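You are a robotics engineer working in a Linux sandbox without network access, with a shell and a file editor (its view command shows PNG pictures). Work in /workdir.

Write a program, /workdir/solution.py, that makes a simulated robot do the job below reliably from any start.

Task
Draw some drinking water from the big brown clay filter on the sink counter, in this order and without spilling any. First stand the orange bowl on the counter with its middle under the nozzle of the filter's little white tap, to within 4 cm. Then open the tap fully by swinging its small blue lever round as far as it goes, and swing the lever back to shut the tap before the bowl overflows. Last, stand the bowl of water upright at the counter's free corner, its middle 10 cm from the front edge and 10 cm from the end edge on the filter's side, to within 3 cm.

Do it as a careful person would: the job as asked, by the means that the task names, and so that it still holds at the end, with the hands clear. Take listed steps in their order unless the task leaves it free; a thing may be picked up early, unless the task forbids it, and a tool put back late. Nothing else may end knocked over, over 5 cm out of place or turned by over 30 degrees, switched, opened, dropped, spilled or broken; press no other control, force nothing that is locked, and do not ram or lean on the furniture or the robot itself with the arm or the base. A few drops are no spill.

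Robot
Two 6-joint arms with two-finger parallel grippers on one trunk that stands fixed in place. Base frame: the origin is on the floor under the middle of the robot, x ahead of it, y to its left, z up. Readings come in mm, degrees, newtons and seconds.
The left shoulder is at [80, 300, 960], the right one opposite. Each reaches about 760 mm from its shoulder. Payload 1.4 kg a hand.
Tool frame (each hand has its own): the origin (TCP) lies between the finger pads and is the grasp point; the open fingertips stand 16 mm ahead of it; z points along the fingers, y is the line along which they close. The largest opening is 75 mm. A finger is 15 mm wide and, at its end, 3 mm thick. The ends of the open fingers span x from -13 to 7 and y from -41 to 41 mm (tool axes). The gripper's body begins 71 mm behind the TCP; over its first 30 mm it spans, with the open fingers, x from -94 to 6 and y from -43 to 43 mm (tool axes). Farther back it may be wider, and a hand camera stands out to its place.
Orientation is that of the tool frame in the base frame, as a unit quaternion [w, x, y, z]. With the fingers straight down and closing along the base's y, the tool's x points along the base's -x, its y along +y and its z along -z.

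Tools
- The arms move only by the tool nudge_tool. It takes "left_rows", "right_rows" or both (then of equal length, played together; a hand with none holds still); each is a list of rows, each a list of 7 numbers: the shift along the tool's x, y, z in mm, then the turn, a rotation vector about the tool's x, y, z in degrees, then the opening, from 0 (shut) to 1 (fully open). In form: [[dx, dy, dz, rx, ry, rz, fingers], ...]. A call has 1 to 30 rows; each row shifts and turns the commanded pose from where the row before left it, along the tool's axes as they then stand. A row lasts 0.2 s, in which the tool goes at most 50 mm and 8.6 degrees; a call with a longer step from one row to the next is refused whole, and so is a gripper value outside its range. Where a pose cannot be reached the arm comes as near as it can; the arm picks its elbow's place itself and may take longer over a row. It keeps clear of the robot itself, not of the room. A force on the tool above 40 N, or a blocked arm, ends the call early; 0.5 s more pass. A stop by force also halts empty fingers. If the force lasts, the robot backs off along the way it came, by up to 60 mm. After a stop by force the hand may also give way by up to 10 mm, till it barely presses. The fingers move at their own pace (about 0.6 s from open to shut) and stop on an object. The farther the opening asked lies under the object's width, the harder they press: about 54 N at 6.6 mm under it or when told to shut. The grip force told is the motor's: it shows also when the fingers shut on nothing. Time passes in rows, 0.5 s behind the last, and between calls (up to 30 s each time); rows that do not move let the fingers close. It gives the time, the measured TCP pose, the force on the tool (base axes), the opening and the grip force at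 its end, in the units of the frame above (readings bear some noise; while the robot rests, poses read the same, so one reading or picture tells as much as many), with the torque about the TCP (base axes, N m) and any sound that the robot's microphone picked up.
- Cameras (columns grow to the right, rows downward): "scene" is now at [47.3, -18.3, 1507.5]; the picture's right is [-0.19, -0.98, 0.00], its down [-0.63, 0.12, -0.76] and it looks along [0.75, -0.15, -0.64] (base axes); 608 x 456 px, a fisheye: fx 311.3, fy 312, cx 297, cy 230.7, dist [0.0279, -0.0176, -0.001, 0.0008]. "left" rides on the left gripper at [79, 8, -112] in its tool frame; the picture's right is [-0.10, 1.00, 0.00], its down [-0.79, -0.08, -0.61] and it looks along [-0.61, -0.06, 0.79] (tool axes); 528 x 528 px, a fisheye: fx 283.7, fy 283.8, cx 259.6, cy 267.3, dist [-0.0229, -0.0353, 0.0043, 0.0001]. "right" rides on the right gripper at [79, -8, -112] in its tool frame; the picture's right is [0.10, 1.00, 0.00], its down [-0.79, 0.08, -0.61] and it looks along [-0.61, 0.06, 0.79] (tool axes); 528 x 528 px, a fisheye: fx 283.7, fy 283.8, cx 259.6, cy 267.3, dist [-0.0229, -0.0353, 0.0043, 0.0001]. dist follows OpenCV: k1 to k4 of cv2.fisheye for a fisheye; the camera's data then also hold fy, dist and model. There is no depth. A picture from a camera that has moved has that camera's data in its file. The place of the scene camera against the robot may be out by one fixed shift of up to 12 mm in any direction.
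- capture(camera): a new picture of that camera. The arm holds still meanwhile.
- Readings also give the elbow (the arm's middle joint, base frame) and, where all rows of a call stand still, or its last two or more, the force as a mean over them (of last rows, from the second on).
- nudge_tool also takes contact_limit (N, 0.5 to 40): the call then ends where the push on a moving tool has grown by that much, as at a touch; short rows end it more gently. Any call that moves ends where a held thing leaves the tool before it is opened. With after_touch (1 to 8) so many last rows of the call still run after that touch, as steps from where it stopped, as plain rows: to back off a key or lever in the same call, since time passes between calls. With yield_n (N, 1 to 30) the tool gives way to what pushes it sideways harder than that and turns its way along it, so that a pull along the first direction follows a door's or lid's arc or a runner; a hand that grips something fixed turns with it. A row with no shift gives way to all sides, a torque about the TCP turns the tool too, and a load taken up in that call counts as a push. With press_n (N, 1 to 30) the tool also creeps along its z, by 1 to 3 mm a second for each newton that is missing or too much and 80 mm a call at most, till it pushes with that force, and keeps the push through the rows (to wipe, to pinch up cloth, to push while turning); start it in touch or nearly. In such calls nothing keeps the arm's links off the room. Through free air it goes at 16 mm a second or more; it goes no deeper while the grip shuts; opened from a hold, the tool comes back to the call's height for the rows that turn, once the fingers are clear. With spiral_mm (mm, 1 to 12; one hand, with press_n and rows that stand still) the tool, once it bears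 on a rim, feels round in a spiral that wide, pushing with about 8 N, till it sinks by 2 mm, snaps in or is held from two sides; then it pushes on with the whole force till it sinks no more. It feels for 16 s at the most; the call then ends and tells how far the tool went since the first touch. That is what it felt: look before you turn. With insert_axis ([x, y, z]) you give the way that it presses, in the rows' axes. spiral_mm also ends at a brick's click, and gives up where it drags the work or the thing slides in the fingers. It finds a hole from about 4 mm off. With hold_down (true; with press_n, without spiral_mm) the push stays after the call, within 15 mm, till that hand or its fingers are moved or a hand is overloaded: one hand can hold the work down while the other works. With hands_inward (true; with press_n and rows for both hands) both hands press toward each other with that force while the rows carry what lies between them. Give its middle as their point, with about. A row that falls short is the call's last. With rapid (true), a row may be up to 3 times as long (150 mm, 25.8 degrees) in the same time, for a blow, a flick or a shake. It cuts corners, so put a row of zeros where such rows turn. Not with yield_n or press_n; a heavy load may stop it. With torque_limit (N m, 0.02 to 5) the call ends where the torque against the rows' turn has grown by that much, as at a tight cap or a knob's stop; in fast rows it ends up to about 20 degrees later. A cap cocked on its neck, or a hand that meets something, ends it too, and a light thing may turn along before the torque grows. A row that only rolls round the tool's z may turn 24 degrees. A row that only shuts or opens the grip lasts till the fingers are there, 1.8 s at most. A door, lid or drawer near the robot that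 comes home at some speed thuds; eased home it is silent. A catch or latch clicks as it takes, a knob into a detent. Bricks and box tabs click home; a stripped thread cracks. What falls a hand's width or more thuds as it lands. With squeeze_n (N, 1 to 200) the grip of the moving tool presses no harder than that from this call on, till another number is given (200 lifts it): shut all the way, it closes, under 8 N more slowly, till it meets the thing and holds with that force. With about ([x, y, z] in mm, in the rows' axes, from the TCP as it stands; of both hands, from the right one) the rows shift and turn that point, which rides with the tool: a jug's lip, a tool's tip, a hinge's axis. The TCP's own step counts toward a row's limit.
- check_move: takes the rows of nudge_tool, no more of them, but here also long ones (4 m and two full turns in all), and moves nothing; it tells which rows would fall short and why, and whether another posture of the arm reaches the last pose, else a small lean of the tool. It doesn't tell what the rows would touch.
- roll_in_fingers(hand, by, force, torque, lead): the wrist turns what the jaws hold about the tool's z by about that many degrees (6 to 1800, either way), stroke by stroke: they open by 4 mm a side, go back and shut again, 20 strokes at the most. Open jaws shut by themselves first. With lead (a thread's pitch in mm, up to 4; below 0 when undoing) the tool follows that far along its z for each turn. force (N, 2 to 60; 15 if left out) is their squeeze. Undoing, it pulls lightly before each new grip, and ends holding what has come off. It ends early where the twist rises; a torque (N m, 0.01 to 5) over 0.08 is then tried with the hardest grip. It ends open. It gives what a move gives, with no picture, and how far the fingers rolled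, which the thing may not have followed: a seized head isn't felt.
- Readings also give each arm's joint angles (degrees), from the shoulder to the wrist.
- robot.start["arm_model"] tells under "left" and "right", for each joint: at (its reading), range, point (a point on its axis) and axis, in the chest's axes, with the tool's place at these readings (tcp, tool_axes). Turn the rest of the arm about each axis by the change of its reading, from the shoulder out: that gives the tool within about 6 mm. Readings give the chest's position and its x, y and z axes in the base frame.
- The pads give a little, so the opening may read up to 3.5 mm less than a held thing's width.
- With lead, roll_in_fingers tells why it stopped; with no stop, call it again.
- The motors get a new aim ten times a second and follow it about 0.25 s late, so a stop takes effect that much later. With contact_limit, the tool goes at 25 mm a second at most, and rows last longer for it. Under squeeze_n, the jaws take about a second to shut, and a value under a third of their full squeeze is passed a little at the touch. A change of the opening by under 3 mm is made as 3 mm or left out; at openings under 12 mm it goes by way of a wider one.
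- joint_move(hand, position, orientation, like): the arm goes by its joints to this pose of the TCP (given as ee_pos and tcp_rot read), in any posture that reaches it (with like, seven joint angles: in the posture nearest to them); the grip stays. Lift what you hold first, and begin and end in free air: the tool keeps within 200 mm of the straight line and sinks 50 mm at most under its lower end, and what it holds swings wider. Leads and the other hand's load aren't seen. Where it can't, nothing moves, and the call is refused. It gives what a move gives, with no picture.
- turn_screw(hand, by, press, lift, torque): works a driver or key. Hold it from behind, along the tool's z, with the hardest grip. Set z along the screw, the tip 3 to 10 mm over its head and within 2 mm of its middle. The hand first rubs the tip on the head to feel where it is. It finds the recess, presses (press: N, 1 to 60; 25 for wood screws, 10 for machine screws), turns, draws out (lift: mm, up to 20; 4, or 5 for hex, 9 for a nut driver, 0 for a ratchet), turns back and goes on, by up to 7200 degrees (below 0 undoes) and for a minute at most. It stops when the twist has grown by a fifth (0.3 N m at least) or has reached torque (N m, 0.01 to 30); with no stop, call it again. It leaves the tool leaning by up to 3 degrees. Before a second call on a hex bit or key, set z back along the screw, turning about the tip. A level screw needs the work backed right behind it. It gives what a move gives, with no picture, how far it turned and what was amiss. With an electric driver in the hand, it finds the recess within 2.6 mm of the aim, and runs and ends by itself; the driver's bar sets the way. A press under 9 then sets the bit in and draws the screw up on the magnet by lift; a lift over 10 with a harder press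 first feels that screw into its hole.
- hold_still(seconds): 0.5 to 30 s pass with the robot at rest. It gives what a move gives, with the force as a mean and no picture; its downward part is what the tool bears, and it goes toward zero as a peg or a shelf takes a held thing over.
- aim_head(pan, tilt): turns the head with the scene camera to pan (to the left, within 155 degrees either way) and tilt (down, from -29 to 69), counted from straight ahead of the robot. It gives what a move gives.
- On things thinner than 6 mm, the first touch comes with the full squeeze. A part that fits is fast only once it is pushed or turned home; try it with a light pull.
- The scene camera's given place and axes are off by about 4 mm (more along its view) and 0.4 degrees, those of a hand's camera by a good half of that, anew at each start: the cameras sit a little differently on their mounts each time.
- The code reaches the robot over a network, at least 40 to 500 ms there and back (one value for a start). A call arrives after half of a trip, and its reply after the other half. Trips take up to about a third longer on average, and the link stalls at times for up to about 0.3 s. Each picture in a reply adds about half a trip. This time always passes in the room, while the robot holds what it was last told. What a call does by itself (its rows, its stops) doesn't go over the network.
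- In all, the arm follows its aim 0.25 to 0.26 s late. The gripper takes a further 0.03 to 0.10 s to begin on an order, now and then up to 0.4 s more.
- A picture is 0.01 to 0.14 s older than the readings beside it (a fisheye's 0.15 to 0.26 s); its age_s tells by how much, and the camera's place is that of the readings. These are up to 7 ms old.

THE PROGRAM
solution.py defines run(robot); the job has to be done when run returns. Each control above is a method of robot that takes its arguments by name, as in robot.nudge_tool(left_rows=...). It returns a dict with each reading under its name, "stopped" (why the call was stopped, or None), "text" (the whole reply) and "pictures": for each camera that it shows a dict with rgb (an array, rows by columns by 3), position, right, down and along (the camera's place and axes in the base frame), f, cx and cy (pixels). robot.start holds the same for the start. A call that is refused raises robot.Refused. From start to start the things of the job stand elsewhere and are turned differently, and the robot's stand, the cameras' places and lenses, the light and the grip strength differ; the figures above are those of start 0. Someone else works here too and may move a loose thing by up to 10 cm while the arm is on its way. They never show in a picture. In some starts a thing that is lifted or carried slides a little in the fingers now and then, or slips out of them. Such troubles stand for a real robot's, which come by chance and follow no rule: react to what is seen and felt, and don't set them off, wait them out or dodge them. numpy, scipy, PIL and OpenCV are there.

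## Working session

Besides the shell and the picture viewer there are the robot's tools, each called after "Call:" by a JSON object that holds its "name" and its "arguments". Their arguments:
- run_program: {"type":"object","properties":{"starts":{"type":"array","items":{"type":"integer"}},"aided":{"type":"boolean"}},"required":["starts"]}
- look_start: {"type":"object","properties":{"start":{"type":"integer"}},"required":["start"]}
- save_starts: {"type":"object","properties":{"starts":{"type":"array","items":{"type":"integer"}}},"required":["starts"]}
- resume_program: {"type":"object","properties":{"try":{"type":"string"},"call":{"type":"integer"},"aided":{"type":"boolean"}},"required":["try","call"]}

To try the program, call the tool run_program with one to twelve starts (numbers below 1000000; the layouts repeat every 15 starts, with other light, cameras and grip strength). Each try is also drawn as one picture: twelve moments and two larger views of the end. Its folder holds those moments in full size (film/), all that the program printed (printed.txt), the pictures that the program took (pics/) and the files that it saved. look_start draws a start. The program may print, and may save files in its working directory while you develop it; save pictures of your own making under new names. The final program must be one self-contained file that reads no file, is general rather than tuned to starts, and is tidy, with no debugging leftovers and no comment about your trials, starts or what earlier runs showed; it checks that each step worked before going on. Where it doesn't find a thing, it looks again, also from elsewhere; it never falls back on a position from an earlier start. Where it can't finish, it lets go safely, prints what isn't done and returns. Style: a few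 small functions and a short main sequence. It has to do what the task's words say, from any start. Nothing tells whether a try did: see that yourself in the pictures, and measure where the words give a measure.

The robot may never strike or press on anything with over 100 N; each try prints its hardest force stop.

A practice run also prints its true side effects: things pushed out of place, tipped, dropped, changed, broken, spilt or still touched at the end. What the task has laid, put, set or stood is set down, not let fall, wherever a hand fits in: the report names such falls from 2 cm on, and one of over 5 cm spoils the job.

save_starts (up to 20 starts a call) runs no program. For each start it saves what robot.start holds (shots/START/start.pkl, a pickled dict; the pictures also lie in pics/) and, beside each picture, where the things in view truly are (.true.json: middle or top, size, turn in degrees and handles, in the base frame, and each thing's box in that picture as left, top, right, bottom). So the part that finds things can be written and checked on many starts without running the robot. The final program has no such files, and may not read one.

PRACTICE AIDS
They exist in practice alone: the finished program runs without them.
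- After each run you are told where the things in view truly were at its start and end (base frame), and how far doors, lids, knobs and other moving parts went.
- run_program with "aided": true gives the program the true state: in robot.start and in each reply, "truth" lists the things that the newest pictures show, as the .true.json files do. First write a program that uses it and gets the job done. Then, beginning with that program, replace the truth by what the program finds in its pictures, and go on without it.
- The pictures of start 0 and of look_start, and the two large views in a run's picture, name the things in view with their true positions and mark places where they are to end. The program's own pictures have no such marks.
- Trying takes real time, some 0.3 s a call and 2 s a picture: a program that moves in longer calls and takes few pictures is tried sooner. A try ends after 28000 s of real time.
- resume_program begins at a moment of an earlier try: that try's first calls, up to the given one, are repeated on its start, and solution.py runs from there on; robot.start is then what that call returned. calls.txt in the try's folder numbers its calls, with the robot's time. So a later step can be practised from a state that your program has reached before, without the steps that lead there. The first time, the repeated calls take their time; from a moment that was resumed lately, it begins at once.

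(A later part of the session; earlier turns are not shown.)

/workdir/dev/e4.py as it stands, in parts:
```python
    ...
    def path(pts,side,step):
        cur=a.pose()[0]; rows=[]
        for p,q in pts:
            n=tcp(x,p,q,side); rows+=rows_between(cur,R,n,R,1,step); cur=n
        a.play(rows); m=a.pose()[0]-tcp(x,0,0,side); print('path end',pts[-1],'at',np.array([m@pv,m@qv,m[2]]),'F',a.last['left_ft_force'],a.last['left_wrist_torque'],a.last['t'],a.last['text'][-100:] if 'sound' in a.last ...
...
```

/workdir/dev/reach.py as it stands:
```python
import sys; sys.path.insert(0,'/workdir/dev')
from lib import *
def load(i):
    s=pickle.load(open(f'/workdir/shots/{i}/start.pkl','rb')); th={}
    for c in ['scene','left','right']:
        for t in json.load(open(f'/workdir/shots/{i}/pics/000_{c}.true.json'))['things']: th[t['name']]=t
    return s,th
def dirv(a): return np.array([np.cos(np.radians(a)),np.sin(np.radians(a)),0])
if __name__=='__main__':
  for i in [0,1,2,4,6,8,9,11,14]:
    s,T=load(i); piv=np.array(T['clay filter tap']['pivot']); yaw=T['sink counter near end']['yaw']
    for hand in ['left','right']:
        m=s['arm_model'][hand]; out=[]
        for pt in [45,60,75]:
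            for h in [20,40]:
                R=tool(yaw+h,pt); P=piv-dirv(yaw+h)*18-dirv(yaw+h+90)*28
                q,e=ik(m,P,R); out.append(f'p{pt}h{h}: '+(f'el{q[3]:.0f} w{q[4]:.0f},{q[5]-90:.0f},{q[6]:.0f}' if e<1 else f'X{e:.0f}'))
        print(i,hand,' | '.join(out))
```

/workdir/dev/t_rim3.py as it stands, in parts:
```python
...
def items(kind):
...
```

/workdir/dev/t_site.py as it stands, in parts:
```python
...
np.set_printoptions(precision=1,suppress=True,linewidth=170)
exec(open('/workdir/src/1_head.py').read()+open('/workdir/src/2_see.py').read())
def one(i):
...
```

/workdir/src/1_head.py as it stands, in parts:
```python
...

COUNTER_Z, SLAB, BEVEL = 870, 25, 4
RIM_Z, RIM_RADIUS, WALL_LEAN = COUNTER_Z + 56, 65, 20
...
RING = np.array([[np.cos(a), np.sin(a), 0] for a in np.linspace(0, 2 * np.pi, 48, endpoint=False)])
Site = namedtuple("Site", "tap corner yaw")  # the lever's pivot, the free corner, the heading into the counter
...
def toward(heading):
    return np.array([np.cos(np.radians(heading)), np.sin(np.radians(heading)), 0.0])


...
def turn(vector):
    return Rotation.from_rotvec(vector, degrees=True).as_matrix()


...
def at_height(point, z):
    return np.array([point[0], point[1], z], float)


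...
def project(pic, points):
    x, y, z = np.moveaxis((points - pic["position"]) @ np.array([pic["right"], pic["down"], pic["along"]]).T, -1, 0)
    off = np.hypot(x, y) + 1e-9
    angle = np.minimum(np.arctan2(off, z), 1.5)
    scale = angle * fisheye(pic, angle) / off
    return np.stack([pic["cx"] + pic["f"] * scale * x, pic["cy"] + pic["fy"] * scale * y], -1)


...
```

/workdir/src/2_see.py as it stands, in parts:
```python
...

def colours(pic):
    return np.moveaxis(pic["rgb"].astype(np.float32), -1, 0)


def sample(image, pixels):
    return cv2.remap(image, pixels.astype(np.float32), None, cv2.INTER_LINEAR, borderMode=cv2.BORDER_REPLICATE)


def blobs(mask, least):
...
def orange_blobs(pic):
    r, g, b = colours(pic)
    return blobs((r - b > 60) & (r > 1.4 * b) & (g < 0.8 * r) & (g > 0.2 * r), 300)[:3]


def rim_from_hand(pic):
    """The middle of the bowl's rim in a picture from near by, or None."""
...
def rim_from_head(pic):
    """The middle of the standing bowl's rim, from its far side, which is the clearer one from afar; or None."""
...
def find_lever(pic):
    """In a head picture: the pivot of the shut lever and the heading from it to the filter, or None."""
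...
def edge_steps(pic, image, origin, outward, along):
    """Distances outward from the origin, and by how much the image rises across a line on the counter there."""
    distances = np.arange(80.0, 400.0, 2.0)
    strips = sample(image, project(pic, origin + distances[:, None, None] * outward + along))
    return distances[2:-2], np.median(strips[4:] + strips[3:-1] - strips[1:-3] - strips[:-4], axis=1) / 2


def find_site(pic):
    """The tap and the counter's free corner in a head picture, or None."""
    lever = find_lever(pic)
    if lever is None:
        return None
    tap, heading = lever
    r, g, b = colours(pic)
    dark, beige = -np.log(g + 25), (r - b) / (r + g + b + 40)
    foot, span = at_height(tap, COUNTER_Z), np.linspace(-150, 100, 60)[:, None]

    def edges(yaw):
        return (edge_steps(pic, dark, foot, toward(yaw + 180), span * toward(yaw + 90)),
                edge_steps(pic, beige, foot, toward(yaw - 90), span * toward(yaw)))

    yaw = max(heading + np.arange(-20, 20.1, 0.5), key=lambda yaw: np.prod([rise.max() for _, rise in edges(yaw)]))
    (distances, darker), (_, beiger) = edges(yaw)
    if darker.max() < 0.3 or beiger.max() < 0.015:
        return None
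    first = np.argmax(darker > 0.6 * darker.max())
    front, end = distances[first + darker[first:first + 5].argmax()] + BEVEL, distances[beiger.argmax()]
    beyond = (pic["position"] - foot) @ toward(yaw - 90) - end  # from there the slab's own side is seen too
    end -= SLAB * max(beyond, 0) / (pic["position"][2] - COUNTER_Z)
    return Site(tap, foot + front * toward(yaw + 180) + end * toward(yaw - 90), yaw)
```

```bash
cd /workdir && cat > /tmp/wb.py <<'E'
import glob,pickle,numpy as np
np.set_printoptions(precision=2,suppress=True,linewidth=190)
def e1(im):
    p=im[::4,::4].reshape(-1,3).astype(float); p=p[(p.min(1)>40)&(p.max(1)<240)]
    return np.median(p/p[:,1:2],0)
def e2(im):
    p=im[::4,::4].reshape(-1,3).astype(float); p=p[(p.min(1)>70)&(p.max(1)<240)]
    return np.median(p/p[:,1:2],0)
def e3(im):
    p=im[::4,::4].reshape(-1,3).astype(float); p=p[(p.max(1)<245)]; p=p[p.min(1)>np.percentile(p.min(1),70)]
    return np.median(p/p[:,1:2],0)
for e in (e1,e2,e3):
    D={'scene':[],'hand':[]}; M={'scene':[],'hand':[]}
    for d in sorted(glob.glob('runs/014*')+glob.glob('runs/015*')):
        V={}
        for f in sorted(glob.glob(d+'/snap*.pkl')):
            s=pickle.load(open(f,'rb')); V.setdefault(s['cam'],[]).append(e(s['reply']['pictures'][s['cam']]['rgb']))
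        for c,v in V.items():
            v=np.array(v)[:,[0,2]]; k='scene' if c=='scene' else 'hand'; D[k]+=list(v/np.median(v,0)); M[k].append(np.median(v,0))
    for k in D: print(e.__name__,k,'within',np.percentile(D[k],[0,5,95,100],axis=0).T.ravel(),'across',np.percentile(M[k],[0,5,50,95,100],axis=0).T.ravel())
E
python3 /tmp/wb.py
python3 - <<'E'
from PIL import Image
ims=[Image.open(f'/workdir/shots/{i}/pics/000_scene.png').convert('RGB') for i in (7,700102,700079,17)]
W=Image.new('RGB',(608*2,456*2))
for j,i in enumerate(ims): W.paste(i.resize((608,456)),(608*(j%2),456*(j//2)))
W.save('/tmp/m.png')
E
```

```text
e1 scene within [0.95 0.98 1.01 1.03 0.93 0.99 1.02 1.03] across [0.74 0.99 1.08 1.13 1.13 0.84 0.84 0.92 0.99 1.14]
e1 hand within [0.93 0.94 1.01 1.02 0.96 0.98 1.07 1.09] across [1.01 1.01 1.06 1.11 1.19 0.86 0.89 0.93 0.99 1.  ]
e2 scene within [0.97 0.99 1.01 1.03 0.98 0.99 1.01 1.03] across [0.7  0.94 1.01 1.02 1.03 0.94 0.95 0.99 1.03 1.19]
e2 hand within [0.93 0.94 1.04 1.07 0.94 0.97 1.06 1.12] across [0.96 0.96 1.01 1.1  1.17 0.88 0.89 0.98 1.   1.03]
e3 scene within [0.98 1.   1.01 1.01 0.98 0.99 1.   1.01] across [0.71 0.94 1.   1.02 1.02 0.95 0.95 0.99 1.03 1.17]
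e3 hand within [0.94 0.96 1.04 1.06 0.96 0.97 1.03 1.09] across [0.96 0.96 1.   1.08 1.16 0.89 0.91 0.99 1.02 1.03]
```

View /tmp/m.png

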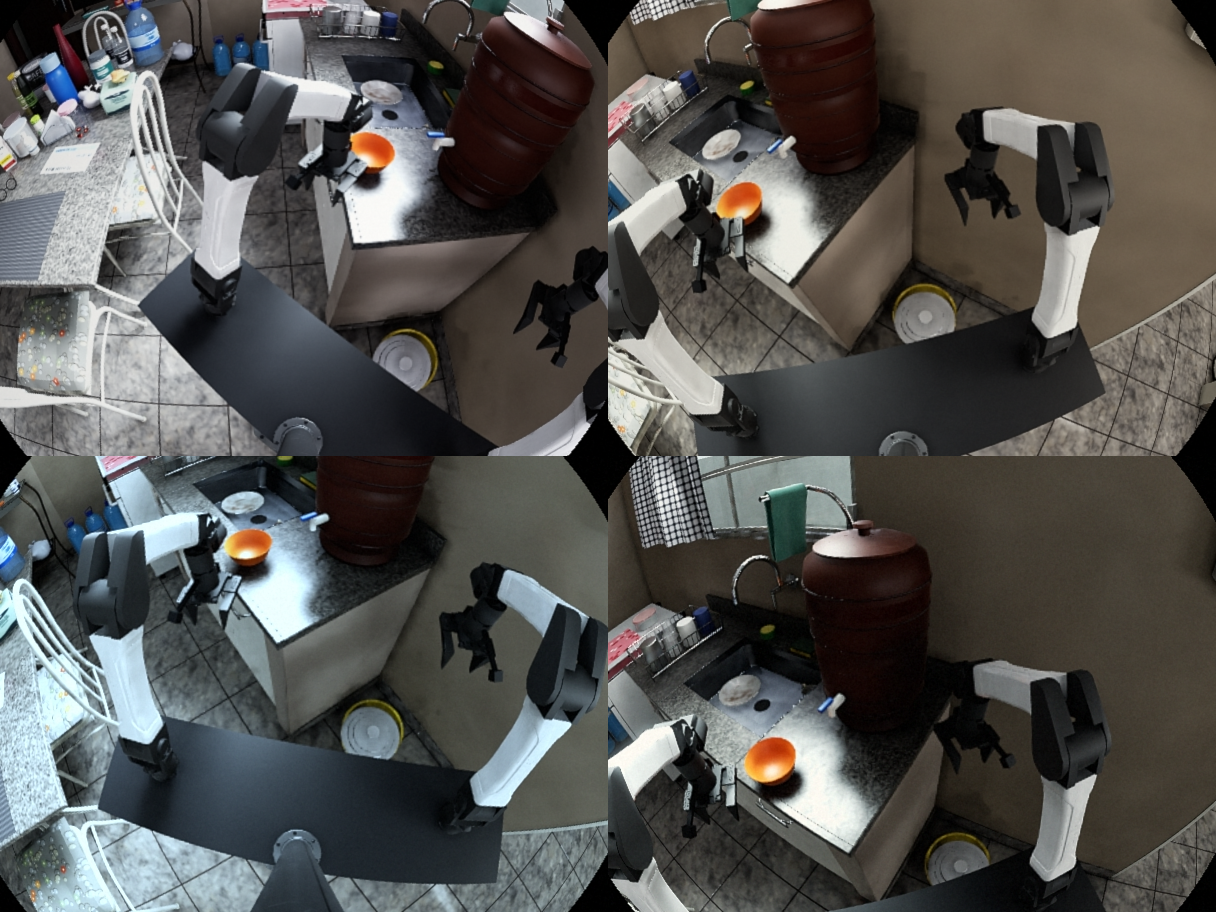

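```bash
cd /workdir && cp -r src old/src_015 && python3 - <<'E'
s=open('src/2_see.py').read()
old='''def colours(pic):
    return np.moveaxis(pic["rgb"].astype(np.float32), -1, 0)
'''
new='''def colours(pic):
    """The red, green and blue planes, balanced so that the picture's pale parts are grey."""
    rgb = pic["rgb"].astype(np.float32)
    unclipped = rgb[rgb.max(2) < 245][::7] + 1
    pale = unclipped[unclipped.min(1) >= np.percentile(unclipped.min(1), 70)]
    cast = np.median(pale / pale[:, 1:2], axis=0)
    return np.moveaxis(np.minimum(rgb * (cast.max() / cast), 255), -1, 0)
'''
assert old in s
open('src/2_see.py','w').write(s.replace(old,new))
E
cat > dev/t_cast.py <<'E'
import sys,glob,pickle,re,numpy as np
sys.path.insert(0,'/workdir/dev')
from reach import load
from multiprocessing import Pool
np.set_printoptions(precision=1,suppress=True,linewidth=170)
def mod(d):
    G={}; exec(open(d+'/1_head.py').read()+open(d+'/2_see.py').read(),G); return G
OLD,NEW=mod('old/src_015'),mod('src')
CASTS=eval(sys.argv[2]) if len(sys.argv)>2 else [(1,1,1),(.7,1,1.18),(1.2,1,.72),(.8,1.05,.8),(1.1,.85,1.1),(.55,.55,.55),(1.5,1.5,1.5)]
def call(G,kind,p,g):
    if kind=='SITE':
        S=G['find_site'](p); return S and np.r_[S.tap[:2],(S.corner+100*(G['toward'](S.yaw)+G['toward'](S.yaw+90)))[:2]]
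    if kind=='TAP':
        yaw,x,late=g
        o=G['fit_tap'](p,yaw,[np.r_[x[:6],a] for a in ([0,40,80] if late else [0])],[.2,.2,.2,30] if late else [2,2,2,.1],15 if late else 35)
        return None if o is None else o[[0,1,2,6]]
    return G['rim_from_'+kind](p)
def one(d):
    out=[]; n=0; yaw=load(int(d.split('start')[1])%15)[1]['sink counter near end']['yaw']
    for l in open(d+'/log.txt'):
        g=None
        if ' SITE Site' in l: kind,k='SITE',1
        elif ' RIM ' in l and 'NONE' not in l: kind,k=l.split()[2],int(l.split()[-1])
        elif ' TAP [' in l:
            kind,k='TAP',int(l.split()[-1]); n+=1; g=(yaw,np.array(l.split('TAP [')[1].split(']')[0].split(),float),n>3)
        else: continue
        s=pickle.load(open(d+'/snap%02d.pkl'%k,'rb')); p=s['reply']['pictures'][s['cam']]
        ref=call(OLD,kind,p,g)
        if ref is None: continue
        for c in CASTS:
            rgb=p['rgb'].astype(float); q=dict(p); q['rgb']=np.where(rgb.min(2,keepdims=True)>252,255,np.minimum(rgb*c,255)).astype(np.uint8)
            o=call(NEW,kind,q,g); out.append((kind,c,d[5:]+'/%d'%k,np.nan if o is None else np.abs(o-ref).max()))
    return out
if __name__=='__main__':
    R=sum(Pool(2).map(one,sorted(glob.glob(sys.argv[1]))),[])
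    for kind in ('SITE','head','hand','TAP'):
        for c in CASTS:
            r=[x for x in R if x[:2]==(kind,c)]; e=np.array([x[3] for x in r])
            print(kind,c,len(r),'missed',np.isnan(e).sum(),'dev',np.nanpercentile(e,[50,95,100]),[x[2] for x in r if not x[3]<6][:4])
E
python3 dev/t_site.py; time python3 dev/t_cast.py 'runs/01[45]*'
```

```text
7 L7 mean [90.3 88.5 89.8] tap [11.4 26. ] corner [ 8.3 13.6] yaw 0.6 bowl [ 4.9 24.3] lever True
17 L2 mean [68.  65.2 59.9] tap [5.6 7.8] corner [-1.3  4.4] yaw 0.0 bowl [-3.9  6. ] lever True
700043 L8 mean [83.4 76.7 69.7] tap [ 1.8 -2.5] corner [   6.4 -130.7] yaw -0.1 bowl [ 2.9 -0. ] lever True
700061 L11 mean [76.8 76.2 75.9] tap [16.3 -1.3] corner [ 17.3 -11.4] yaw 1.3 bowl [12.5 -0.5] lever True
700102 L7 mean [89.1 81.7 73.4] tap [-10.   -5.8] corner [-9.9 14.2] yaw -3.2 bowl [-10.5  -5.4] lever True
700105 L10 mean [94.3 85.8 77.6] tap [11.9 23.5] corner [ 5.4 18.1] yaw 0.2 bowl [ 3.7 21.6] lever True
165 site missed 0 bowl missed 0
tap-bowl mean [2.9 0.8] sd [2.3 2.3] max [9.6 6.2]
corner-bowl mean [ 2.2 -1.6] sd [ 2.1 11. ] max [  7.  130.7]
bowl mean [2.4 6.1] sd [6.3 6.8] max [20.6 24.3]
yaw mean -0.1 sd 0.6 max 3.2
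r/g [0.73, 0.98, 1.05, 1.1, 1.12] b/g [0.89, 0.9, 0.96, 1.02, 1.12] g [ 59.   69.8  85.1 107.  115.4]
SITE (1, 1, 1) 23 missed 0 dev [0.8 2.7 3.6] []
SITE (0.7, 1, 1.18) 23 missed 0 dev [  1.5   6.  102.7] ['014_start108/1', '015_start3181/1']
SITE (1.2, 1, 0.72) 23 missed 0 dev [1.3 3.5 4.8] []
SITE (0.8, 1.05, 0.8) 23 missed 0 dev [1.1 2.3 2.8] []
SITE (1.1, 0.85, 1.1) 23 missed 0 dev [0.9 2.9 3.3] []
SITE (0.55, 0.55, 0.55) 23 missed 0 dev [1.4 3.1 5. ] []
SITE (1.5, 1.5, 1.5) 23 missed 0 dev [  1.6   5.3 110.5] ['015_start3181/1']
head (1, 1, 1) 127 missed 0 dev [0.1 0.3 0.6] []
head (0.7, 1, 1.18) 127 missed 0 dev [0.3 0.8 1. ] []
head (1.2, 1, 0.72) 127 missed 0 dev [0.3 1.1 1.6] []
head (0.8, 1.05, 0.8) 127 missed 0 dev [0.1 0.4 0.5] []
head (1.1, 0.85, 1.1) 127 missed 0 dev [0.2 0.6 1.1] []
head (0.55, 0.55, 0.55) 127 missed 11 dev [0.1 0.3 0.5] ['014_start101/13', '014_start102/13', '014_start103/15', '014_start105/18']
head (1.5, 1.5, 1.5) 127 missed 1 dev [1.2 2.5 3.4] ['015_start45012/17']
hand (1, 1, 1) 152 missed 0 dev [0.1 0.8 3.6] []
hand (0.7, 1, 1.18) 152 missed 0 dev [0.1 1.4 5. ] []
hand (1.2, 1, 0.72) 152 missed 4 dev [0.3 2.7 7.7] ['014_start104/7', '015_start206/8', '015_start206/10', '015_start45012/9']
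hand (0.8, 1.05, 0.8) 152 missed 0 dev [0.1 0.8 5.1] []
hand (1.1, 0.85, 1.1) 152 missed 1 dev [0.2 1.7 7.7] ['015_start202/8', '015_start206/8']
hand (0.55, 0.55, 0.55) 152 missed 0 dev [ 0.1  2.1 51.3] ['014_start100/8', '015_start3170/8', '015_start3170/9']
hand (1.5, 1.5, 1.5) 152 missed 28 dev [1.1 4.3 9.5] ['014_start102/10', '014_start102/14', '014_start103/7', '014_start103/9']
TAP (1, 1, 1) 115 missed 0 dev [0.1 0.6 2.2] []
TAP (0.7, 1, 1.18) 115 missed 0 dev [0.2 0.8 1.9] []
TAP (1.2, 1, 0.72) 115 missed 0 dev [0.3 1.3 4.7] []
TAP (0.8, 1.05, 0.8) 115 missed 0 dev [0.1 0.6 2.2] []
TAP (1.1, 0.85, 1.1) 115 missed 0 dev [0.2 1.  3. ] []
TAP (0.55, 0.55, 0.55) 115 missed 1 dev [0.2 0.9 1.7] ['014_start106/9']
TAP (1.5, 1.5, 1.5) 115 missed 0 dev [0.8 3.4 7.9] ['014_start108/11', '014_start109/8']
real	4m7.065s
user	7m3.766s
sys	0m7.944s
```

```bash
cd /workdir && cat > dev/edges.py <<'E'
import sys,pickle,numpy as np
sys.path.insert(0,'/workdir/dev')
from reach import load
from PIL import Image,ImageDraw
exec(open('/workdir/src/1_head.py').read()+open('/workdir/src/2_see.py').read())
def get(a):
    if a.isdigit(): i=int(a); p=load(i)[0]['pictures']['scene']
    else: i=int(a.split('start')[1]); p=pickle.load(open('runs/'+a+'/snap01.pkl','rb'))['reply']['pictures']['scene']
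    return p,load(i%15)[1]
if __name__=='__main__':
    rows=[]
    for a in sys.argv[1:]:
        p,T=get(a); yaw=T['sink counter near end']['yaw']; tap,_=find_lever(p); foot=at_height(tap,COUNTER_Z)
        u,v=np.meshgrid(np.arange(-330,260,2.),np.arange(150,-400,-2.))
        rgb=np.ascontiguousarray(np.moveaxis(colours(p),0,-1)).astype(np.float32)
        top=sample(rgb,project(p,foot+u[...,None]*toward(yaw)+v[...,None]*toward(yaw+90)))
        r,g,b=np.moveaxis(top,-1,0); be=np.clip((r-b)/(r+g+b+40)*1500+60,0,255)
        im=Image.fromarray(np.concatenate([(255*(top/255)**.6),np.repeat(be[...,None],3,2)],0).astype(np.uint8)); ImageDraw.Draw(im).text((2,2),a,fill=(255,255,0)); rows.append(np.array(im))
    n=6; rows+= [rows[0]*0]*(-len(rows)%n)
    Image.fromarray(np.concatenate([np.concatenate(rows[i:i+n],1) for i in range(0,len(rows),n)],0)).save('/tmp/m.png')
E
python3 dev/edges.py 700043 700061 700102 7 014_start108 015_start3181 015_start908888 015_start206 015_start204 015_start202 700105 17
```

```text
(no output)
```

View /tmp/m.png

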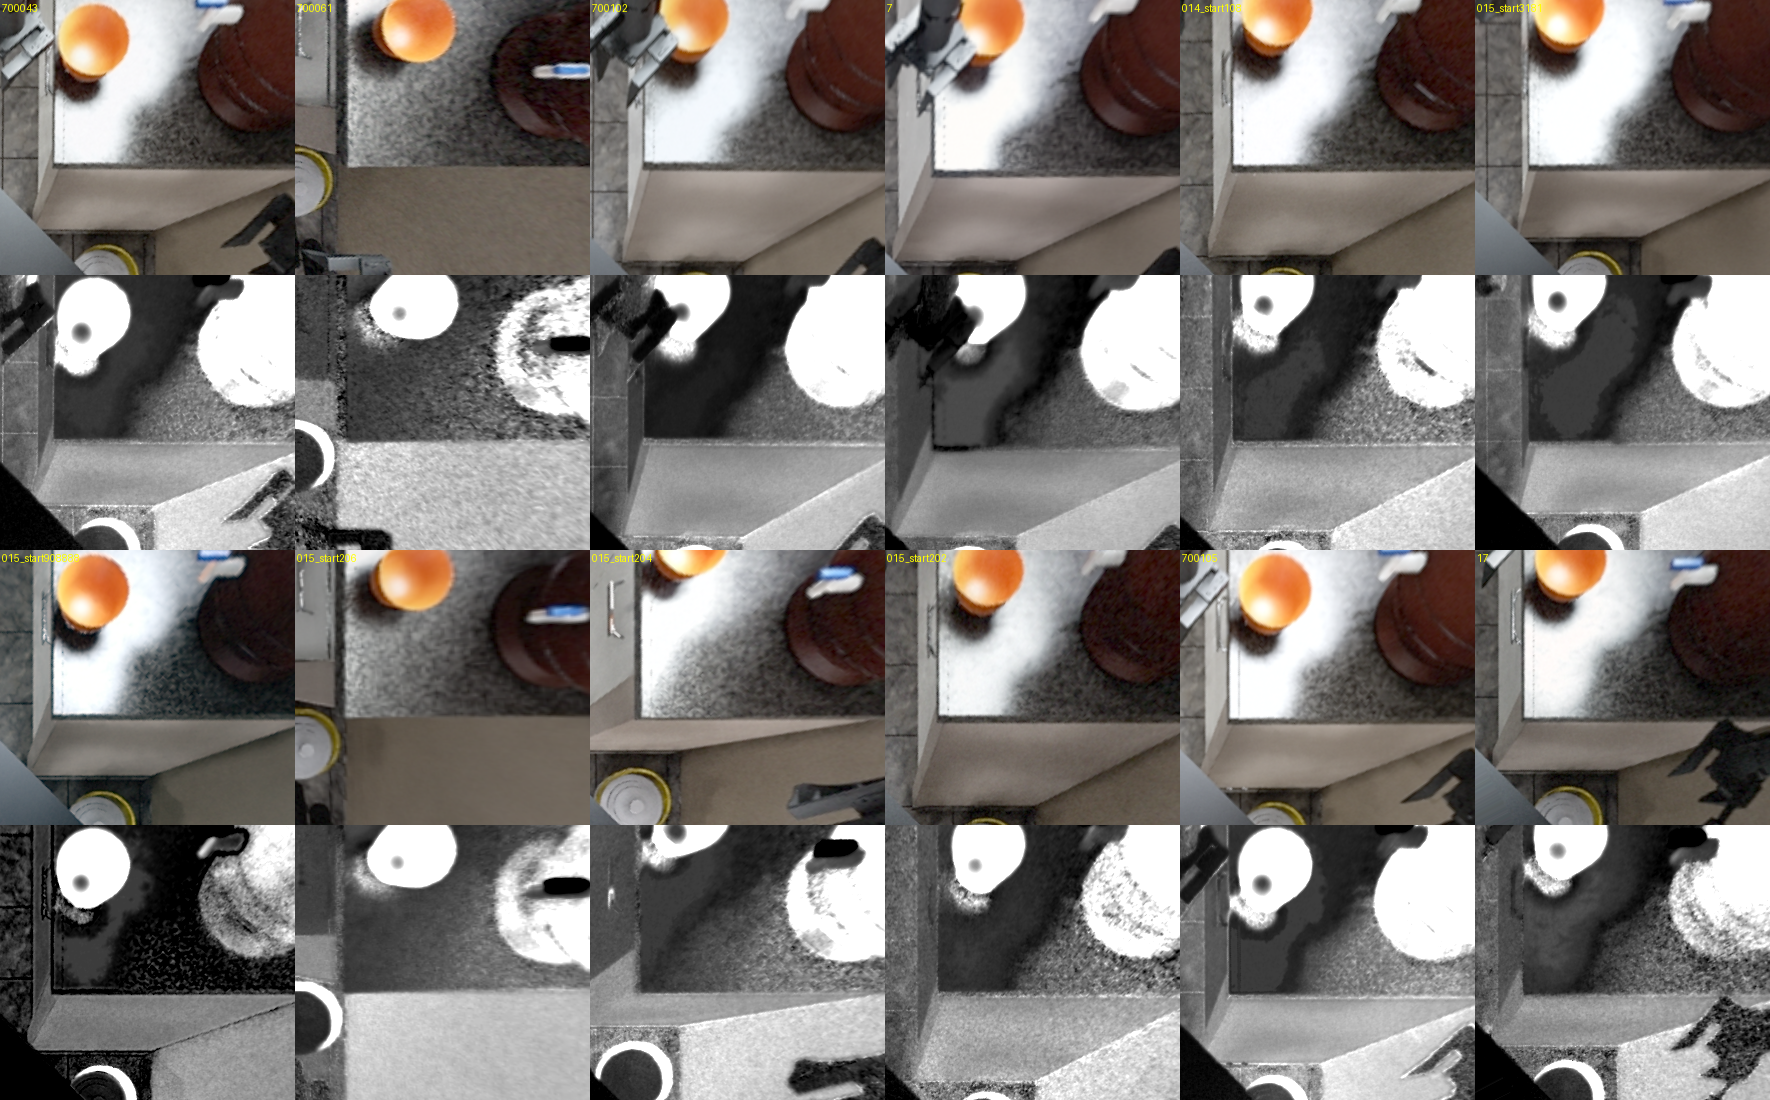

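```bash
cd /workdir && cat > dev/t_edge.py <<'E'
import sys,os,glob,pickle,numpy as np
sys.path.insert(0,'/workdir/dev')
from edges import *
from scipy.ndimage import uniform_filter1d
np.set_printoptions(precision=2,suppress=True,linewidth=170)
names=sorted(os.listdir('shots'),key=int)+[d[5:] for d in sorted(glob.glob('runs/01[0-9]*')) if os.path.exists(d+'/snap01.pkl') and d[5:8]!='013']
D=[]
for a in names:
    p,T=get(a); yaw=T['sink counter near end']['yaw']
    for c in [(1,1,1),(.7,1,1.18),(1.5,1.5,1.5)] if not a.isdigit() else [(1,1,1)]:
        rgb=p['rgb'].astype(float); q=dict(p); q['rgb']=np.where(rgb.min(2,keepdims=True)>252,255,np.minimum(rgb*c,255)).astype(np.uint8)
        L=find_lever(q)
        if L is None: print('no lever',a,c); continue
        foot=at_height(L[0],COUNTER_Z); rgb=np.ascontiguousarray(np.moveaxis(colours(q),0,-1)).astype(np.float32)
        d=np.arange(80.,400,2); s=np.arange(-200,160,4.)
        end=sample(rgb,project(p,foot+d[:,None,None]*toward(yaw-90)+s[:,None]*toward(yaw)))
        front=sample(rgb,project(p,foot+d[:,None,None]*toward(yaw+180)+s[:,None]*toward(yaw+90)))
        D.append((a+str(c)*(c!=(1,1,1)),end,front))
pickle.dump(D,open('/tmp/strips.pkl','wb')); print(len(D))
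E
python3 dev/t_edge.py; cat > /tmp/e2.py <<'E'
import pickle,numpy as np
from scipy.ndimage import uniform_filter1d as uf
np.set_printoptions(precision=2,suppress=True,linewidth=170)
D=pickle.load(open('/tmp/strips.pkl','rb')); d=np.arange(80.,400,2)[2:-2]; s=np.arange(-200,160,4.); sp=(s>=-150)&(s<=100)
step=lambda x:(x[4:]+x[3:-1]-x[1:-3]-x[:-4])/2
be=lambda x:(x[...,0]-x[...,2])/(x.sum(-1)+40); dk=lambda x:-np.log(x[...,1]+25)
cues={'beige':lambda x:np.median(step(be(x))[:,sp],1),
 'dark':lambda x:np.median(step(dk(x))[:,sp],1),
 'absdark':lambda x:np.median(np.abs(uf(step(dk(x)),9,axis=1))[:,sp],1),
 'comb5':lambda x:np.median((np.abs(uf(step(dk(x)),9,axis=1))+5*uf(step(be(x)),9,axis=1))[:,sp],1),
 'comb10':lambda x:np.median((np.abs(uf(step(dk(x)),9,axis=1))+10*uf(step(be(x)),9,axis=1))[:,sp],1),
 'comb10raw':lambda x:np.median((np.abs(step(dk(x)))+10*step(be(x)))[:,sp],1),
 }
for k,(lo,hi) in ((1,(163,197)),(2,(212,245))):
  for n,f in cues.items():
    R=[]
    for it in D:
        y=f(it[k]); R.append((y[(d>=lo)&(d<=hi)].max(),y[d<lo-4].max(),y[d>hi+4].max()))
    R=np.array(R); m=R[:,0]/R[:,1]; m2=R[:,0]/R[:,2]
    print(k,n,'peak',np.percentile(R[:,0],[0,2,50]),'noise',np.percentile(R[:,1],[50,98,100]),'peak/before',np.percentile(m,[0,2,50]),'peak/after',np.percentile(m2,[0,2,50]),[D[i][0] for i in np.argsort(m)[:2]])
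E
python3 /tmp/e2.py
```

```text
306
1 beige peak [0.02 0.02 0.03] noise [0.   0.01 0.01] peak/before [ 2.71  3.97 10.67] peak/after [0.87 1.13 4.55] ['700002', '014_start102(1.5, 1.5, 1.5)']
1 dark peak [0.01 0.01 0.08] noise [0.06 0.1  0.12] peak/before [0.15 0.22 1.25] peak/after [0.09 0.11 1.11] ['015_start206(1.5, 1.5, 1.5)', '015_start206(0.7, 1, 1.18)']
1 absdark peak [0.1  0.2  0.57] noise [0.08 0.11 0.12] peak/before [1.02 2.2  6.62] peak/after [0.14 0.42 3.84] ['700071', '014_start104(0.7, 1, 1.18)']
1 comb5 peak [0.19 0.25 0.55] noise [0.09 0.13 0.15] peak/before [2.01 2.85 6.03] peak/after [0.3  0.63 3.81] ['7', '014_start104(0.7, 1, 1.18)']
1 comb10 peak [0.23 0.29 0.56] noise [0.1  0.16 0.18] peak/before [1.85 2.46 5.45] peak/after [0.34 0.58 3.01] ['010_start12(0.7, 1, 1.18)', '011_start12(0.7, 1, 1.18)']
1 comb10raw peak [0.29 0.39 0.57] noise [0.13 0.21 0.22] peak/before [2.13 2.45 4.21] peak/after [0.41 0.67 3.22] ['010_start12(0.7, 1, 1.18)', '011_start12(0.7, 1, 1.18)']
2 beige peak [0.   0.01 0.02] noise [0.   0.01 0.02] peak/before [ 0.24  1.83 11.15] peak/after [0.07 0.29 1.14] ['5003', '015_start203(0.7, 1, 1.18)']
2 dark peak [0.42 0.55 1.13] noise [0.01 0.09 0.12] peak/before [-1387.08     6.06    85.06] peak/after [0.77 0.97 1.76] ['700014', '700023']
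2 absdark peak [0.22 0.39 1.12] noise [0.11 0.17 0.18] peak/before [ 2.46  3.55 10.2 ] peak/after [0.37 0.68 1.7 ] ['700042', '700083']
2 comb5 peak [0.27 0.41 1.14] noise [0.12 0.18 0.25] peak/before [3.22 3.68 9.86] peak/after [0.38 0.65 1.53] ['700042', '7']
2 comb10 peak [0.32 0.4  1.15] noise [0.12 0.21 0.42] peak/before [2.31 3.27 9.68] peak/after [0.4  0.61 1.43] ['700038', '7']
2 comb10raw peak [0.41 0.61 1.17] noise [0.1  0.19 0.23] peak/before [ 4.12  5.09 11.65] peak/after [0.62 0.81 1.46] ['700088', '015_start203(0.7, 1, 1.18)']/tmp/e2.py:19: RuntimeWarning: divide by zero encountered in divide
  R=np.array(R); m=R[:,0]/R[:,1]; m2=R[:,0]/R[:,2]
```

```bash
cd /workdir && cat >> /tmp/e2.py <<'E'
print()
for kk in (1,.95,.9,.85,.8):
  for nm,g in (('lin',lambda x:x[...,0]-kk*x[...,2]),('norm',lambda x:100*(x[...,0]-kk*x[...,2])/(x.sum(-1)+120))):
    R=[];lo,hi=163,197
    for it in D:
        y=np.median(step(g(it[1]))[:,sp],1); R.append((y[(d>=lo)&(d<=hi)].max(),y[d<lo-4].max(),y[d>hi+4].max()))
    R=np.array(R); m=R[:,0]/R[:,1]; m2=R[:,0]/R[:,2]
    print(kk,nm,'peak',np.percentile(R[:,0],[0,2,50]),'noise',np.percentile(R[:,1],[50,98,100]),'peak/before',np.percentile(m,[0,2,50]),'peak/after',np.percentile(m2,[0,2,50]),[D[i][0] for i in np.argsort(m)[:2]],[D[i][0] for i in np.argsort(m2)[:2]])
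E
python3 /tmp/e2.py 2>/dev/null | tail -10
```

```text
1 lin peak [2.39 3.5  7.65] noise [0.59 1.24 2.13] peak/before [ 2.85  4.07 13.44] peak/after [0.28 0.81 7.7 ] ['010_start1(0.7, 1, 1.18)', '010_start6(0.7, 1, 1.18)'] ['7', '700042']
1 norm peak [0.9  1.24 2.05] noise [0.19 0.47 0.66] peak/before [ 2.51  4.23 10.36] peak/after [0.93 1.72 4.97] ['700002', '014_start102(1.5, 1.5, 1.5)'] ['7', '700002']
0.95 lin peak [2.28 3.47 9.77] noise [0.56 1.23 2.18] peak/before [ 3.27  5.42 17.46] peak/after [0.2  0.68 9.51] ['010_start1(0.7, 1, 1.18)', '014_start108(0.7, 1, 1.18)'] ['7', '700042']
0.95 norm peak [0.94 1.33 2.07] noise [0.19 0.47 0.73] peak/before [ 2.98  4.39 10.94] peak/after [0.69 1.85 5.03] ['700002', '2'] ['7', '700002']
0.9 lin peak [ 2.03  4.18 12.13] noise [0.54 1.2  1.77] peak/before [ 4.37  7.3  21.14] peak/after [ 0.14  0.59 11.37] ['014_start108(0.7, 1, 1.18)', '700002'] ['7', '700042']
0.9 norm peak [0.92 1.4  2.15] noise [0.18 0.45 0.79] peak/before [ 3.76  4.82 11.49] peak/after [0.55 1.91 5.13] ['700002', '2'] ['7', '700002']
0.85 lin peak [ 1.89  4.33 14.31] noise [0.56 1.33 1.7 ] peak/before [ 4.82  7.62 23.84] peak/after [ 0.11  0.53 12.75] ['7', '700077'] ['7', '700042']
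0.85 norm peak [0.85 1.43 2.23] noise [0.17 0.47 0.81] peak/before [ 3.94  4.99 12.03] peak/after [0.41 1.71 5.3 ] ['700002', '2'] ['7', '700042']
0.8 lin peak [ 1.75  4.47 16.6 ] noise [0.61 1.52 1.76] peak/before [ 4.35  7.68 25.43] peak/after [ 0.08  0.5  13.67] ['700077', '700047'] ['7', '700042']
0.8 norm peak [0.8  1.52 2.35] noise [0.18 0.48 0.77] peak/before [ 4.3   5.2  12.75] peak/after [0.33 1.53 5.52] ['700032', '011_start12(0.7, 1, 1.18)'] ['7', '700042']
```

```bash
cd /workdir && sed -i 's/lo,hi=163,197/lo,hi=163,208/' /tmp/e2.py && python3 /tmp/e2.py 2>/dev/null | tail -10 | cut -c1-170; python3 - <<'E'
s=open('src/2_see.py').read()
a=s.index('def find_site')
s=s[:a]+'''def first_edge(distances, rise):
    """The nearest strong step; the lines behind it belong to the cabinet and the floor."""
    first = np.argmax(rise > 0.45 * rise.max())
    return distances[first + rise[first:first + 5].argmax()]


def find_site(pic):
    """The tap and the counter's free corner in a head picture, or None."""
    lever = find_lever(pic)
    if lever is None:
        return None
    tap, heading = lever
    r, g, b = colours(pic)
    dark, beige = -np.log(g + 25), (r - 0.85 * b) / (r + g + b + 120)
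    foot, span = at_height(tap, COUNTER_Z), np.linspace(-150, 100, 60)[:, None]

    def edges(yaw):
        return (edge_steps(pic, dark, foot, toward(yaw + 180), span * toward(yaw + 90)),
                edge_steps(pic, beige, foot, toward(yaw - 90), span * toward(yaw)))

    yaw = max(heading + np.arange(-20, 20.1, 0.5), key=lambda yaw: np.prod([rise.max() for _, rise in edges(yaw)]))
    (distances, darker), (_, beiger) = edges(yaw)
    if darker.max() < 0.3 or beiger.max() < 0.008:
        return None
    front, end = first_edge(distances, darker) + BEVEL, first_edge(distances, beiger)
    beyond = (pic["position"] - foot) @ toward(yaw - 90) - end  # from there the slab's own side is seen too
    end -= SLAB * max(beyond, 0) / (pic["position"][2] - COUNTER_Z)
    return Site(tap, foot + front * toward(yaw + 180) + end * toward(yaw - 90), yaw)
'''
open('src/2_see.py','w').write(s)
E
python3 dev/t_site.py
```

```text
1 lin peak [2.56 3.77 7.73] noise [0.59 1.24 2.13] peak/before [ 2.85  4.07 13.53] peak/after [2.22 2.81 9.61] ['010_start1(0.7, 1, 1.18)', '010_start6(0.7, 1, 1.18)'] ['
1 norm peak [0.9  1.24 2.05] noise [0.19 0.47 0.66] peak/before [ 2.51  4.23 10.36] peak/after [1.05 1.72 6.14] ['700002', '014_start102(1.5, 1.5, 1.5)'] ['700002', '010_
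0.95 lin peak [2.46 4.1  9.88] noise [0.56 1.23 2.18] peak/before [ 3.27  5.65 18.13] peak/after [ 2.23  3.14 11.48] ['010_start1(0.7, 1, 1.18)', '014_start108(0.7, 1, 1.
0.95 norm peak [1.07 1.34 2.07] noise [0.19 0.47 0.73] peak/before [ 2.98  4.39 10.94] peak/after [1.31 1.9  6.42] ['700002', '2'] ['700002', '700074']
0.9 lin peak [ 2.98  5.31 12.29] noise [0.54 1.2  1.77] peak/before [ 4.37  7.35 21.7 ] peak/after [ 2.53  4.68 13.12] ['014_start108(0.7, 1, 1.18)', '700002'] ['700002',
0.9 norm peak [1.12 1.41 2.15] noise [0.18 0.45 0.79] peak/before [ 3.76  4.82 11.6 ] peak/after [1.46 2.08 6.68] ['700002', '2'] ['700002', '700032']
0.85 lin peak [ 2.84  6.41 14.73] noise [0.56 1.33 1.7 ] peak/before [ 5.01  8.6  25.08] peak/after [ 2.79  5.57 14.33] ['700077', '700047'] ['700002', '700047']
0.85 norm peak [1.14 1.49 2.23] noise [0.17 0.47 0.81] peak/before [ 3.94  4.99 12.09] peak/after [1.64 2.25 6.85] ['700002', '2'] ['700002', '700032']
0.8 lin peak [ 3.18  7.9  17.11] noise [0.61 1.52 1.76] peak/before [ 4.35  7.84 26.43] peak/after [ 3.33  6.33 15.84] ['700077', '700047'] ['700047', '700002']
0.8 norm peak [1.37 1.53 2.35] noise [0.18 0.48 0.77] peak/before [ 4.3   5.2  12.77] peak/after [1.68 2.15 7.  ] ['700032', '011_start12(0.7, 1, 1.18)'] ['700032', '7000
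2 L2 mean [68.2 70.7 76.6] tap [9.4 8.8] corner [ 7.9 -0.7] yaw 0.5 bowl [5.5 9.4] lever True
7 L7 mean [90.3 88.5 89.8] tap [11.4 26. ] corner [8.3 9.5] yaw 0.6 bowl [ 4.9 24.3] lever True
17 L2 mean [68.  65.2 59.9] tap [5.6 7.8] corner [-1.3  0.2] yaw 0.0 bowl [-3.9  6. ] lever True
700004 L14 mean [91.6 86.7 84.2] tap [-4.9 14.8] corner [-1.3  8.9] yaw 0.8 bowl [-4.9 20.8] lever True
700023 L3 mean [88.6 84.9 81.6] tap [ 1.6 19.1] corner [0.9 7. ] yaw 0.7 bowl [-0.8 18.6] lever True
700031 L11 mean [83.3 85.9 86.6] tap [10.9 -1.6] corner [  8.5 -13.9] yaw 0.8 bowl [ 5. -3.] lever True
700071 L6 mean [90.1 86.6 84.4] tap [ 4.7 19.3] corner [-0.2  9.5] yaw 0.0 bowl [-0.9 19.8] lever True
700102 L7 mean [89.1 81.7 73.4] tap [-10.   -5.8] corner [-5.5  6. ] yaw -0.2 bowl [-10.5  -5.4] lever True
700105 L10 mean [94.3 85.8 77.6] tap [11.9 23.5] corner [ 7.  13.8] yaw 0.7 bowl [ 3.7 21.6] lever True
165 site missed 0 bowl missed 0
tap-bowl mean [2.9 0.8] sd [2.3 2.3] max [9.6 6.2]
corner-bowl mean [ 2.8 -4.2] sd [2.1 3.7] max [ 7.  14.8]
bowl mean [2.4 6.1] sd [6.3 6.8] max [20.6 24.3]
yaw mean 0.2 sd 0.5 max 1.5
r/g [0.73, 0.98, 1.05, 1.1, 1.12] b/g [0.89, 0.9, 0.96, 1.02, 1.12] g [ 59.   69.8  85.1 107.  115.4]
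```

```bash
cd /workdir && sed -i 's|dark, beige = -np.log(g + 25), (r - 0.85 \* b) / (r + g + b + 120)|dark, beige = -np.log(g + 25), r - 0.85 * b|; s|beiger.max() < 0.008|beiger.max() < 2.5|' src/2_see.py && cat > dev/t_goal.py <<'E'
import sys,os,glob,pickle,numpy as np
sys.path.insert(0,'/workdir/dev')
from edges import *
np.set_printoptions(precision=1,suppress=True,linewidth=170)
names=sorted(os.listdir('shots'),key=int)+[d[5:] for d in sorted(glob.glob('runs/01[0-9]*')) if os.path.exists(d+'/snap01.pkl') and d[5:8]!='013']
R=[]
for a in names:
    p,T=get(a); piv=np.array(T['clay filter tap']['pivot']); yaw=T['sink counter near end']['yaw']; Q=np.array([toward(yaw),toward(yaw+90)])
    goal=piv-129*toward(yaw)-75*toward(yaw+90); S=find_site(p); B=rim_from_head(p)
    if S is None or B is None: print('miss',a); continue
    g=S.corner+100*(toward(S.yaw)+toward(S.yaw+90)); be=((p['position']-piv)@toward(yaw-90)-175)/(p['position'][2]-870)
    R.append([a.isdigit(),int(a.split('start')[-1])%15,be,*(Q@(g-goal)-Q@(B-T['bowl']['centre'])),*(Q@(g-goal)),S.yaw-yaw])
R=np.array(R,float)
for L in sorted(range(15),key=lambda L:R[R[:,1]==L,2].mean()):
    r=R[R[:,1]==L]; print(L,len(r),'beyond %.2f'%r[:,2].mean(),'goal-bowl',r[:,3:5].mean(0),r[:,3:5].std(0),'goal',r[:,5:7].mean(0),'yaw %.1f'%r[:,7].mean())
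for k in (0,1):
    r=R[R[:,0]==k]; print('shots' if k else 'runs',len(r),r[:,3:5].mean(0),r[:,3:5].std(0),np.abs(r[:,3:5]).max(0))
E
python3 dev/t_goal.py
```

```text
11 18 beyond -0.17 goal-bowl [ 2.5 -6.4] [2.1 2.6] goal [ 9.6 -2. ] yaw 0.3
12 15 beyond 0.23 goal-bowl [ 0.1 -7.7] [2.  3.2] goal [ 8.3 -1.2] yaw -0.6
9 18 beyond 0.23 goal-bowl [ 1.7 -7.5] [1.2 3.2] goal [ 5.7 -3.3] yaw -0.1
0 15 beyond 0.29 goal-bowl [ 1.6 -6.7] [2.5 3.1] goal [4.1 0.3] yaw 0.2
2 14 beyond 0.29 goal-bowl [ 2.2 -7.8] [1.3 2.3] goal [ 4.1 -0.4] yaw -0.1
13 13 beyond 0.29 goal-bowl [ 2.4 -6.6] [1.2 2.4] goal [ 5.6 -1.1] yaw -0.1
5 14 beyond 0.30 goal-bowl [ 3.  -6.2] [1.1 3. ] goal [ 5.7 -0.7] yaw 0.2
8 16 beyond 0.36 goal-bowl [ 2.9 -7.5] [1.1 1.8] goal [ 4.4 -0.5] yaw 0.0
10 11 beyond 0.37 goal-bowl [ 2.4 -7.5] [1.4 2.8] goal [ 4.  -2.7] yaw 0.0
4 11 beyond 0.44 goal-bowl [ 1.6 -6.8] [0.9 1.7] goal [2.7 0.1] yaw 0.0
1 16 beyond 0.45 goal-bowl [ 4.1 -7.7] [1.4 2.7] goal [ 4.  -2.4] yaw 0.2
14 12 beyond 0.51 goal-bowl [ 1.7 -9.1] [1.5 3. ] goal [4.5 0.2] yaw 0.0
6 14 beyond 0.51 goal-bowl [ 2.3 -8. ] [1.3 3.1] goal [ 3.5 -5.9] yaw 0.0
3 12 beyond 0.51 goal-bowl [ 3.4 -8.1] [1.5 3. ] goal [6.2 1.6] yaw 0.2
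7 13 beyond 0.53 goal-bowl [ 3.  -8.9] [1.6 3.8] goal [ 2.9 -0.9] yaw 0.1
runs 47 [ 2.4 -7.4] [1.9 2.9] [ 4.9 13.9]
shots 165 [ 2.3 -7.5] [1.8 2.9] [ 6.7 14.6]
```

```bash
cd /workdir && python3 - <<'E'
s=open('src/2_see.py').read()
s=s.replace("first_edge(distances, darker) + BEVEL, first_edge(distances, beiger)\n","first_edge(distances, darker) + BEVEL, first_edge(distances, beiger) - BEVEL\n")
open('src/2_see.py','w').write(s)
s=open('src/1_head.py').read()
s=s.replace("COUNTER_Z, SLAB, BEVEL = 870, 25, 4","COUNTER_Z, SLAB, BEVEL = 870, 28, 6")
open('src/1_head.py','w').write(s)
E
python3 dev/t_goal.py | tail -3; time python3 dev/t_cast.py 'runs/015*' '[(1,1,1),(.7,1,1.18),(1.2,1,.72),(.65,.65,.65),(1.25,1.25,1.25)]'
```

```text
7 13 beyond 0.53 goal-bowl [ 1.  -1.1] [1.6 3.8] goal [0.9 6.9] yaw 0.1
runs 47 [ 0.4 -0.2] [1.9 2.9] [4.4 6.1]
shots 165 [ 0.3 -0.2] [1.8 2.9] [5.3 7. ]
SITE (1, 1, 1) 11 missed 0 dev [2.2 4.3 4.8] []
SITE (0.7, 1, 1.18) 11 missed 0 dev [2.6 5.  6. ] ['015_start206/1']
SITE (1.2, 1, 0.72) 11 missed 0 dev [2.6 4.8 6. ] ['015_start206/1']
SITE (0.65, 0.65, 0.65) 11 missed 0 dev [2.2 4.1 4.8] []
SITE (1.25, 1.25, 1.25) 11 missed 0 dev [3.1 4.2 4.8] []
head (1, 1, 1) 59 missed 0 dev [0.1 0.2 0.3] []
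head (0.7, 1, 1.18) 59 missed 0 dev [0.2 0.8 1. ] []
head (1.2, 1, 0.72) 59 missed 0 dev [0.3 1.2 1.6] []
head (0.65, 0.65, 0.65) 59 missed 3 dev [0.1 0.2 0.3] ['015_start206/13', '015_start45012/13', '015_start45012/17']
head (1.25, 1.25, 1.25) 59 missed 0 dev [0.4 1.6 1.9] []
hand (1, 1, 1) 72 missed 0 dev [0.1 1.  3.6] []
hand (0.7, 1, 1.18) 72 missed 0 dev [0.1 1.7 3.3] []
hand (1.2, 1, 0.72) 72 missed 3 dev [0.3 2.3 7.7] ['015_start206/8', '015_start206/10', '015_start45012/9', '015_start45012/14']
hand (0.65, 0.65, 0.65) 72 missed 0 dev [0.1 0.7 2.8] []
hand (1.25, 1.25, 1.25) 72 missed 3 dev [ 0.5  3.1 10.3] ['015_start206/8', '015_start206/10', '015_start45012/9', '015_start45012/14']
TAP (1, 1, 1) 55 missed 0 dev [0.1 0.6 0.8] []
TAP (0.7, 1, 1.18) 55 missed 0 dev [0.2 0.7 0.9] []
TAP (1.2, 1, 0.72) 55 missed 0 dev [0.3 0.9 1.4] []
TAP (0.65, 0.65, 0.65) 55 missed 0 dev [0.2 0.6 0.8] []
TAP (1.25, 1.25, 1.25) 55 missed 0 dev [0.4 1.1 1.5] []
real	1m21.376s
user	2m27.474s
sys	0m3.163s
```

```bash
cd /workdir && cat > /tmp/v.py <<'E'
import sys,pickle,numpy as np
from PIL import Image,ImageDraw
exec(open('src/1_head.py').read()+open('src/2_see.py').read())
np.set_printoptions(precision=1,suppress=True,linewidth=170)
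f0=fit_outlines; M=[]
def fit_outlines(*a):
    o=f0(*a); M.append((a[2],o)); return o
ims=[]
for f in ['015_start206/snap08','015_start206/snap10','015_start45012/snap09','015_start45012/snap14']:
  for c in (1,1.25):
    s=pickle.load(open('runs/'+f+'.pkl','rb')); p=dict(s['reply']['pictures'][s['cam']]); p['rgb']=np.minimum(p['rgb']*float(c),255).astype(np.uint8)
    M.clear(); o=rim_from_hand(p); print(f,c,o,[(np.array(a[:3]),x[0],round(x[1],2)) for a,x in M])
    im=Image.fromarray(p['rgb']); d=ImageDraw.Draw(im)
    for b in orange_blobs(p):
        for q in b[::23]: d.point(tuple(q),fill=(0,0,255))
    for a,(x,m) in M:
        for q in project(p,x[:3]+RIM_RADIUS*RING@turn([*x[3:],0]).T): d.ellipse([*(q-1.5),*(q+1.5)],fill=(0,255,0))
    ims.append(np.array(im.resize((440,440))))
Image.fromarray(np.concatenate([np.concatenate(ims[0::2],1),np.concatenate(ims[1::2],1)],0)).save('/tmp/m.png')
E
python3 /tmp/v.py
```

```text
015_start206/snap08 1 [675.4  87.4 920.2] [(array([681.2,  88.8, 920.2]), array([675.4,  87.4, 920.2,   2. ,   1. ]), np.float64(0.73))]
015_start206/snap08 1.25 None [(array([679.2,  87.7, 920.9]), array([677.6,  88.6, 920.3,   1.7,   1.6]), np.float64(0.67)), (array([868.7, 358.6, 766. ]), array([840.3, 374.2, 749.3,  -5.1,  15.9]), np.float64(0.42))]
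015_start206/snap10 1 [677.   80.9 919.4] [(array([678. ,  81.2, 920.1]), array([677. ,  80.9, 919.4,   1.9,   1.2]), np.float64(0.95))]
015_start206/snap10 1.25 None [(array([677.5,  81.2, 920.3]), array([679.6,  82.7, 919.5,   1.7,   1.6]), np.float64(0.67))]
015_start45012/snap09 1 [ 615.  -136.3  903.8] [(array([ 622.1, -137.3,  900.7]), array([ 615. , -136.3,  903.8,    0.6,    2.5]), np.float64(1.0))]
015_start45012/snap09 1.25 [ 629.  -144.7  902.5] [(array([ 620.9, -137.1,  901. ]), array([ 629. , -144.7,  902.5,    0.9,    2.1]), np.float64(0.85))]
015_start45012/snap14 1 [ 609.6 -147.1  900.5] [(array([ 610.8, -147. ,  896.1]), array([ 609.6, -147.1,  900.5,   -0.3,    4. ]), np.float64(0.95))]
015_start45012/snap14 1.25 None [(array([ 611.7, -147.1,  895.7]), array([ 598.3, -147.2,  907.8,    1.5,    5.3]), np.float64(0.63))]
```

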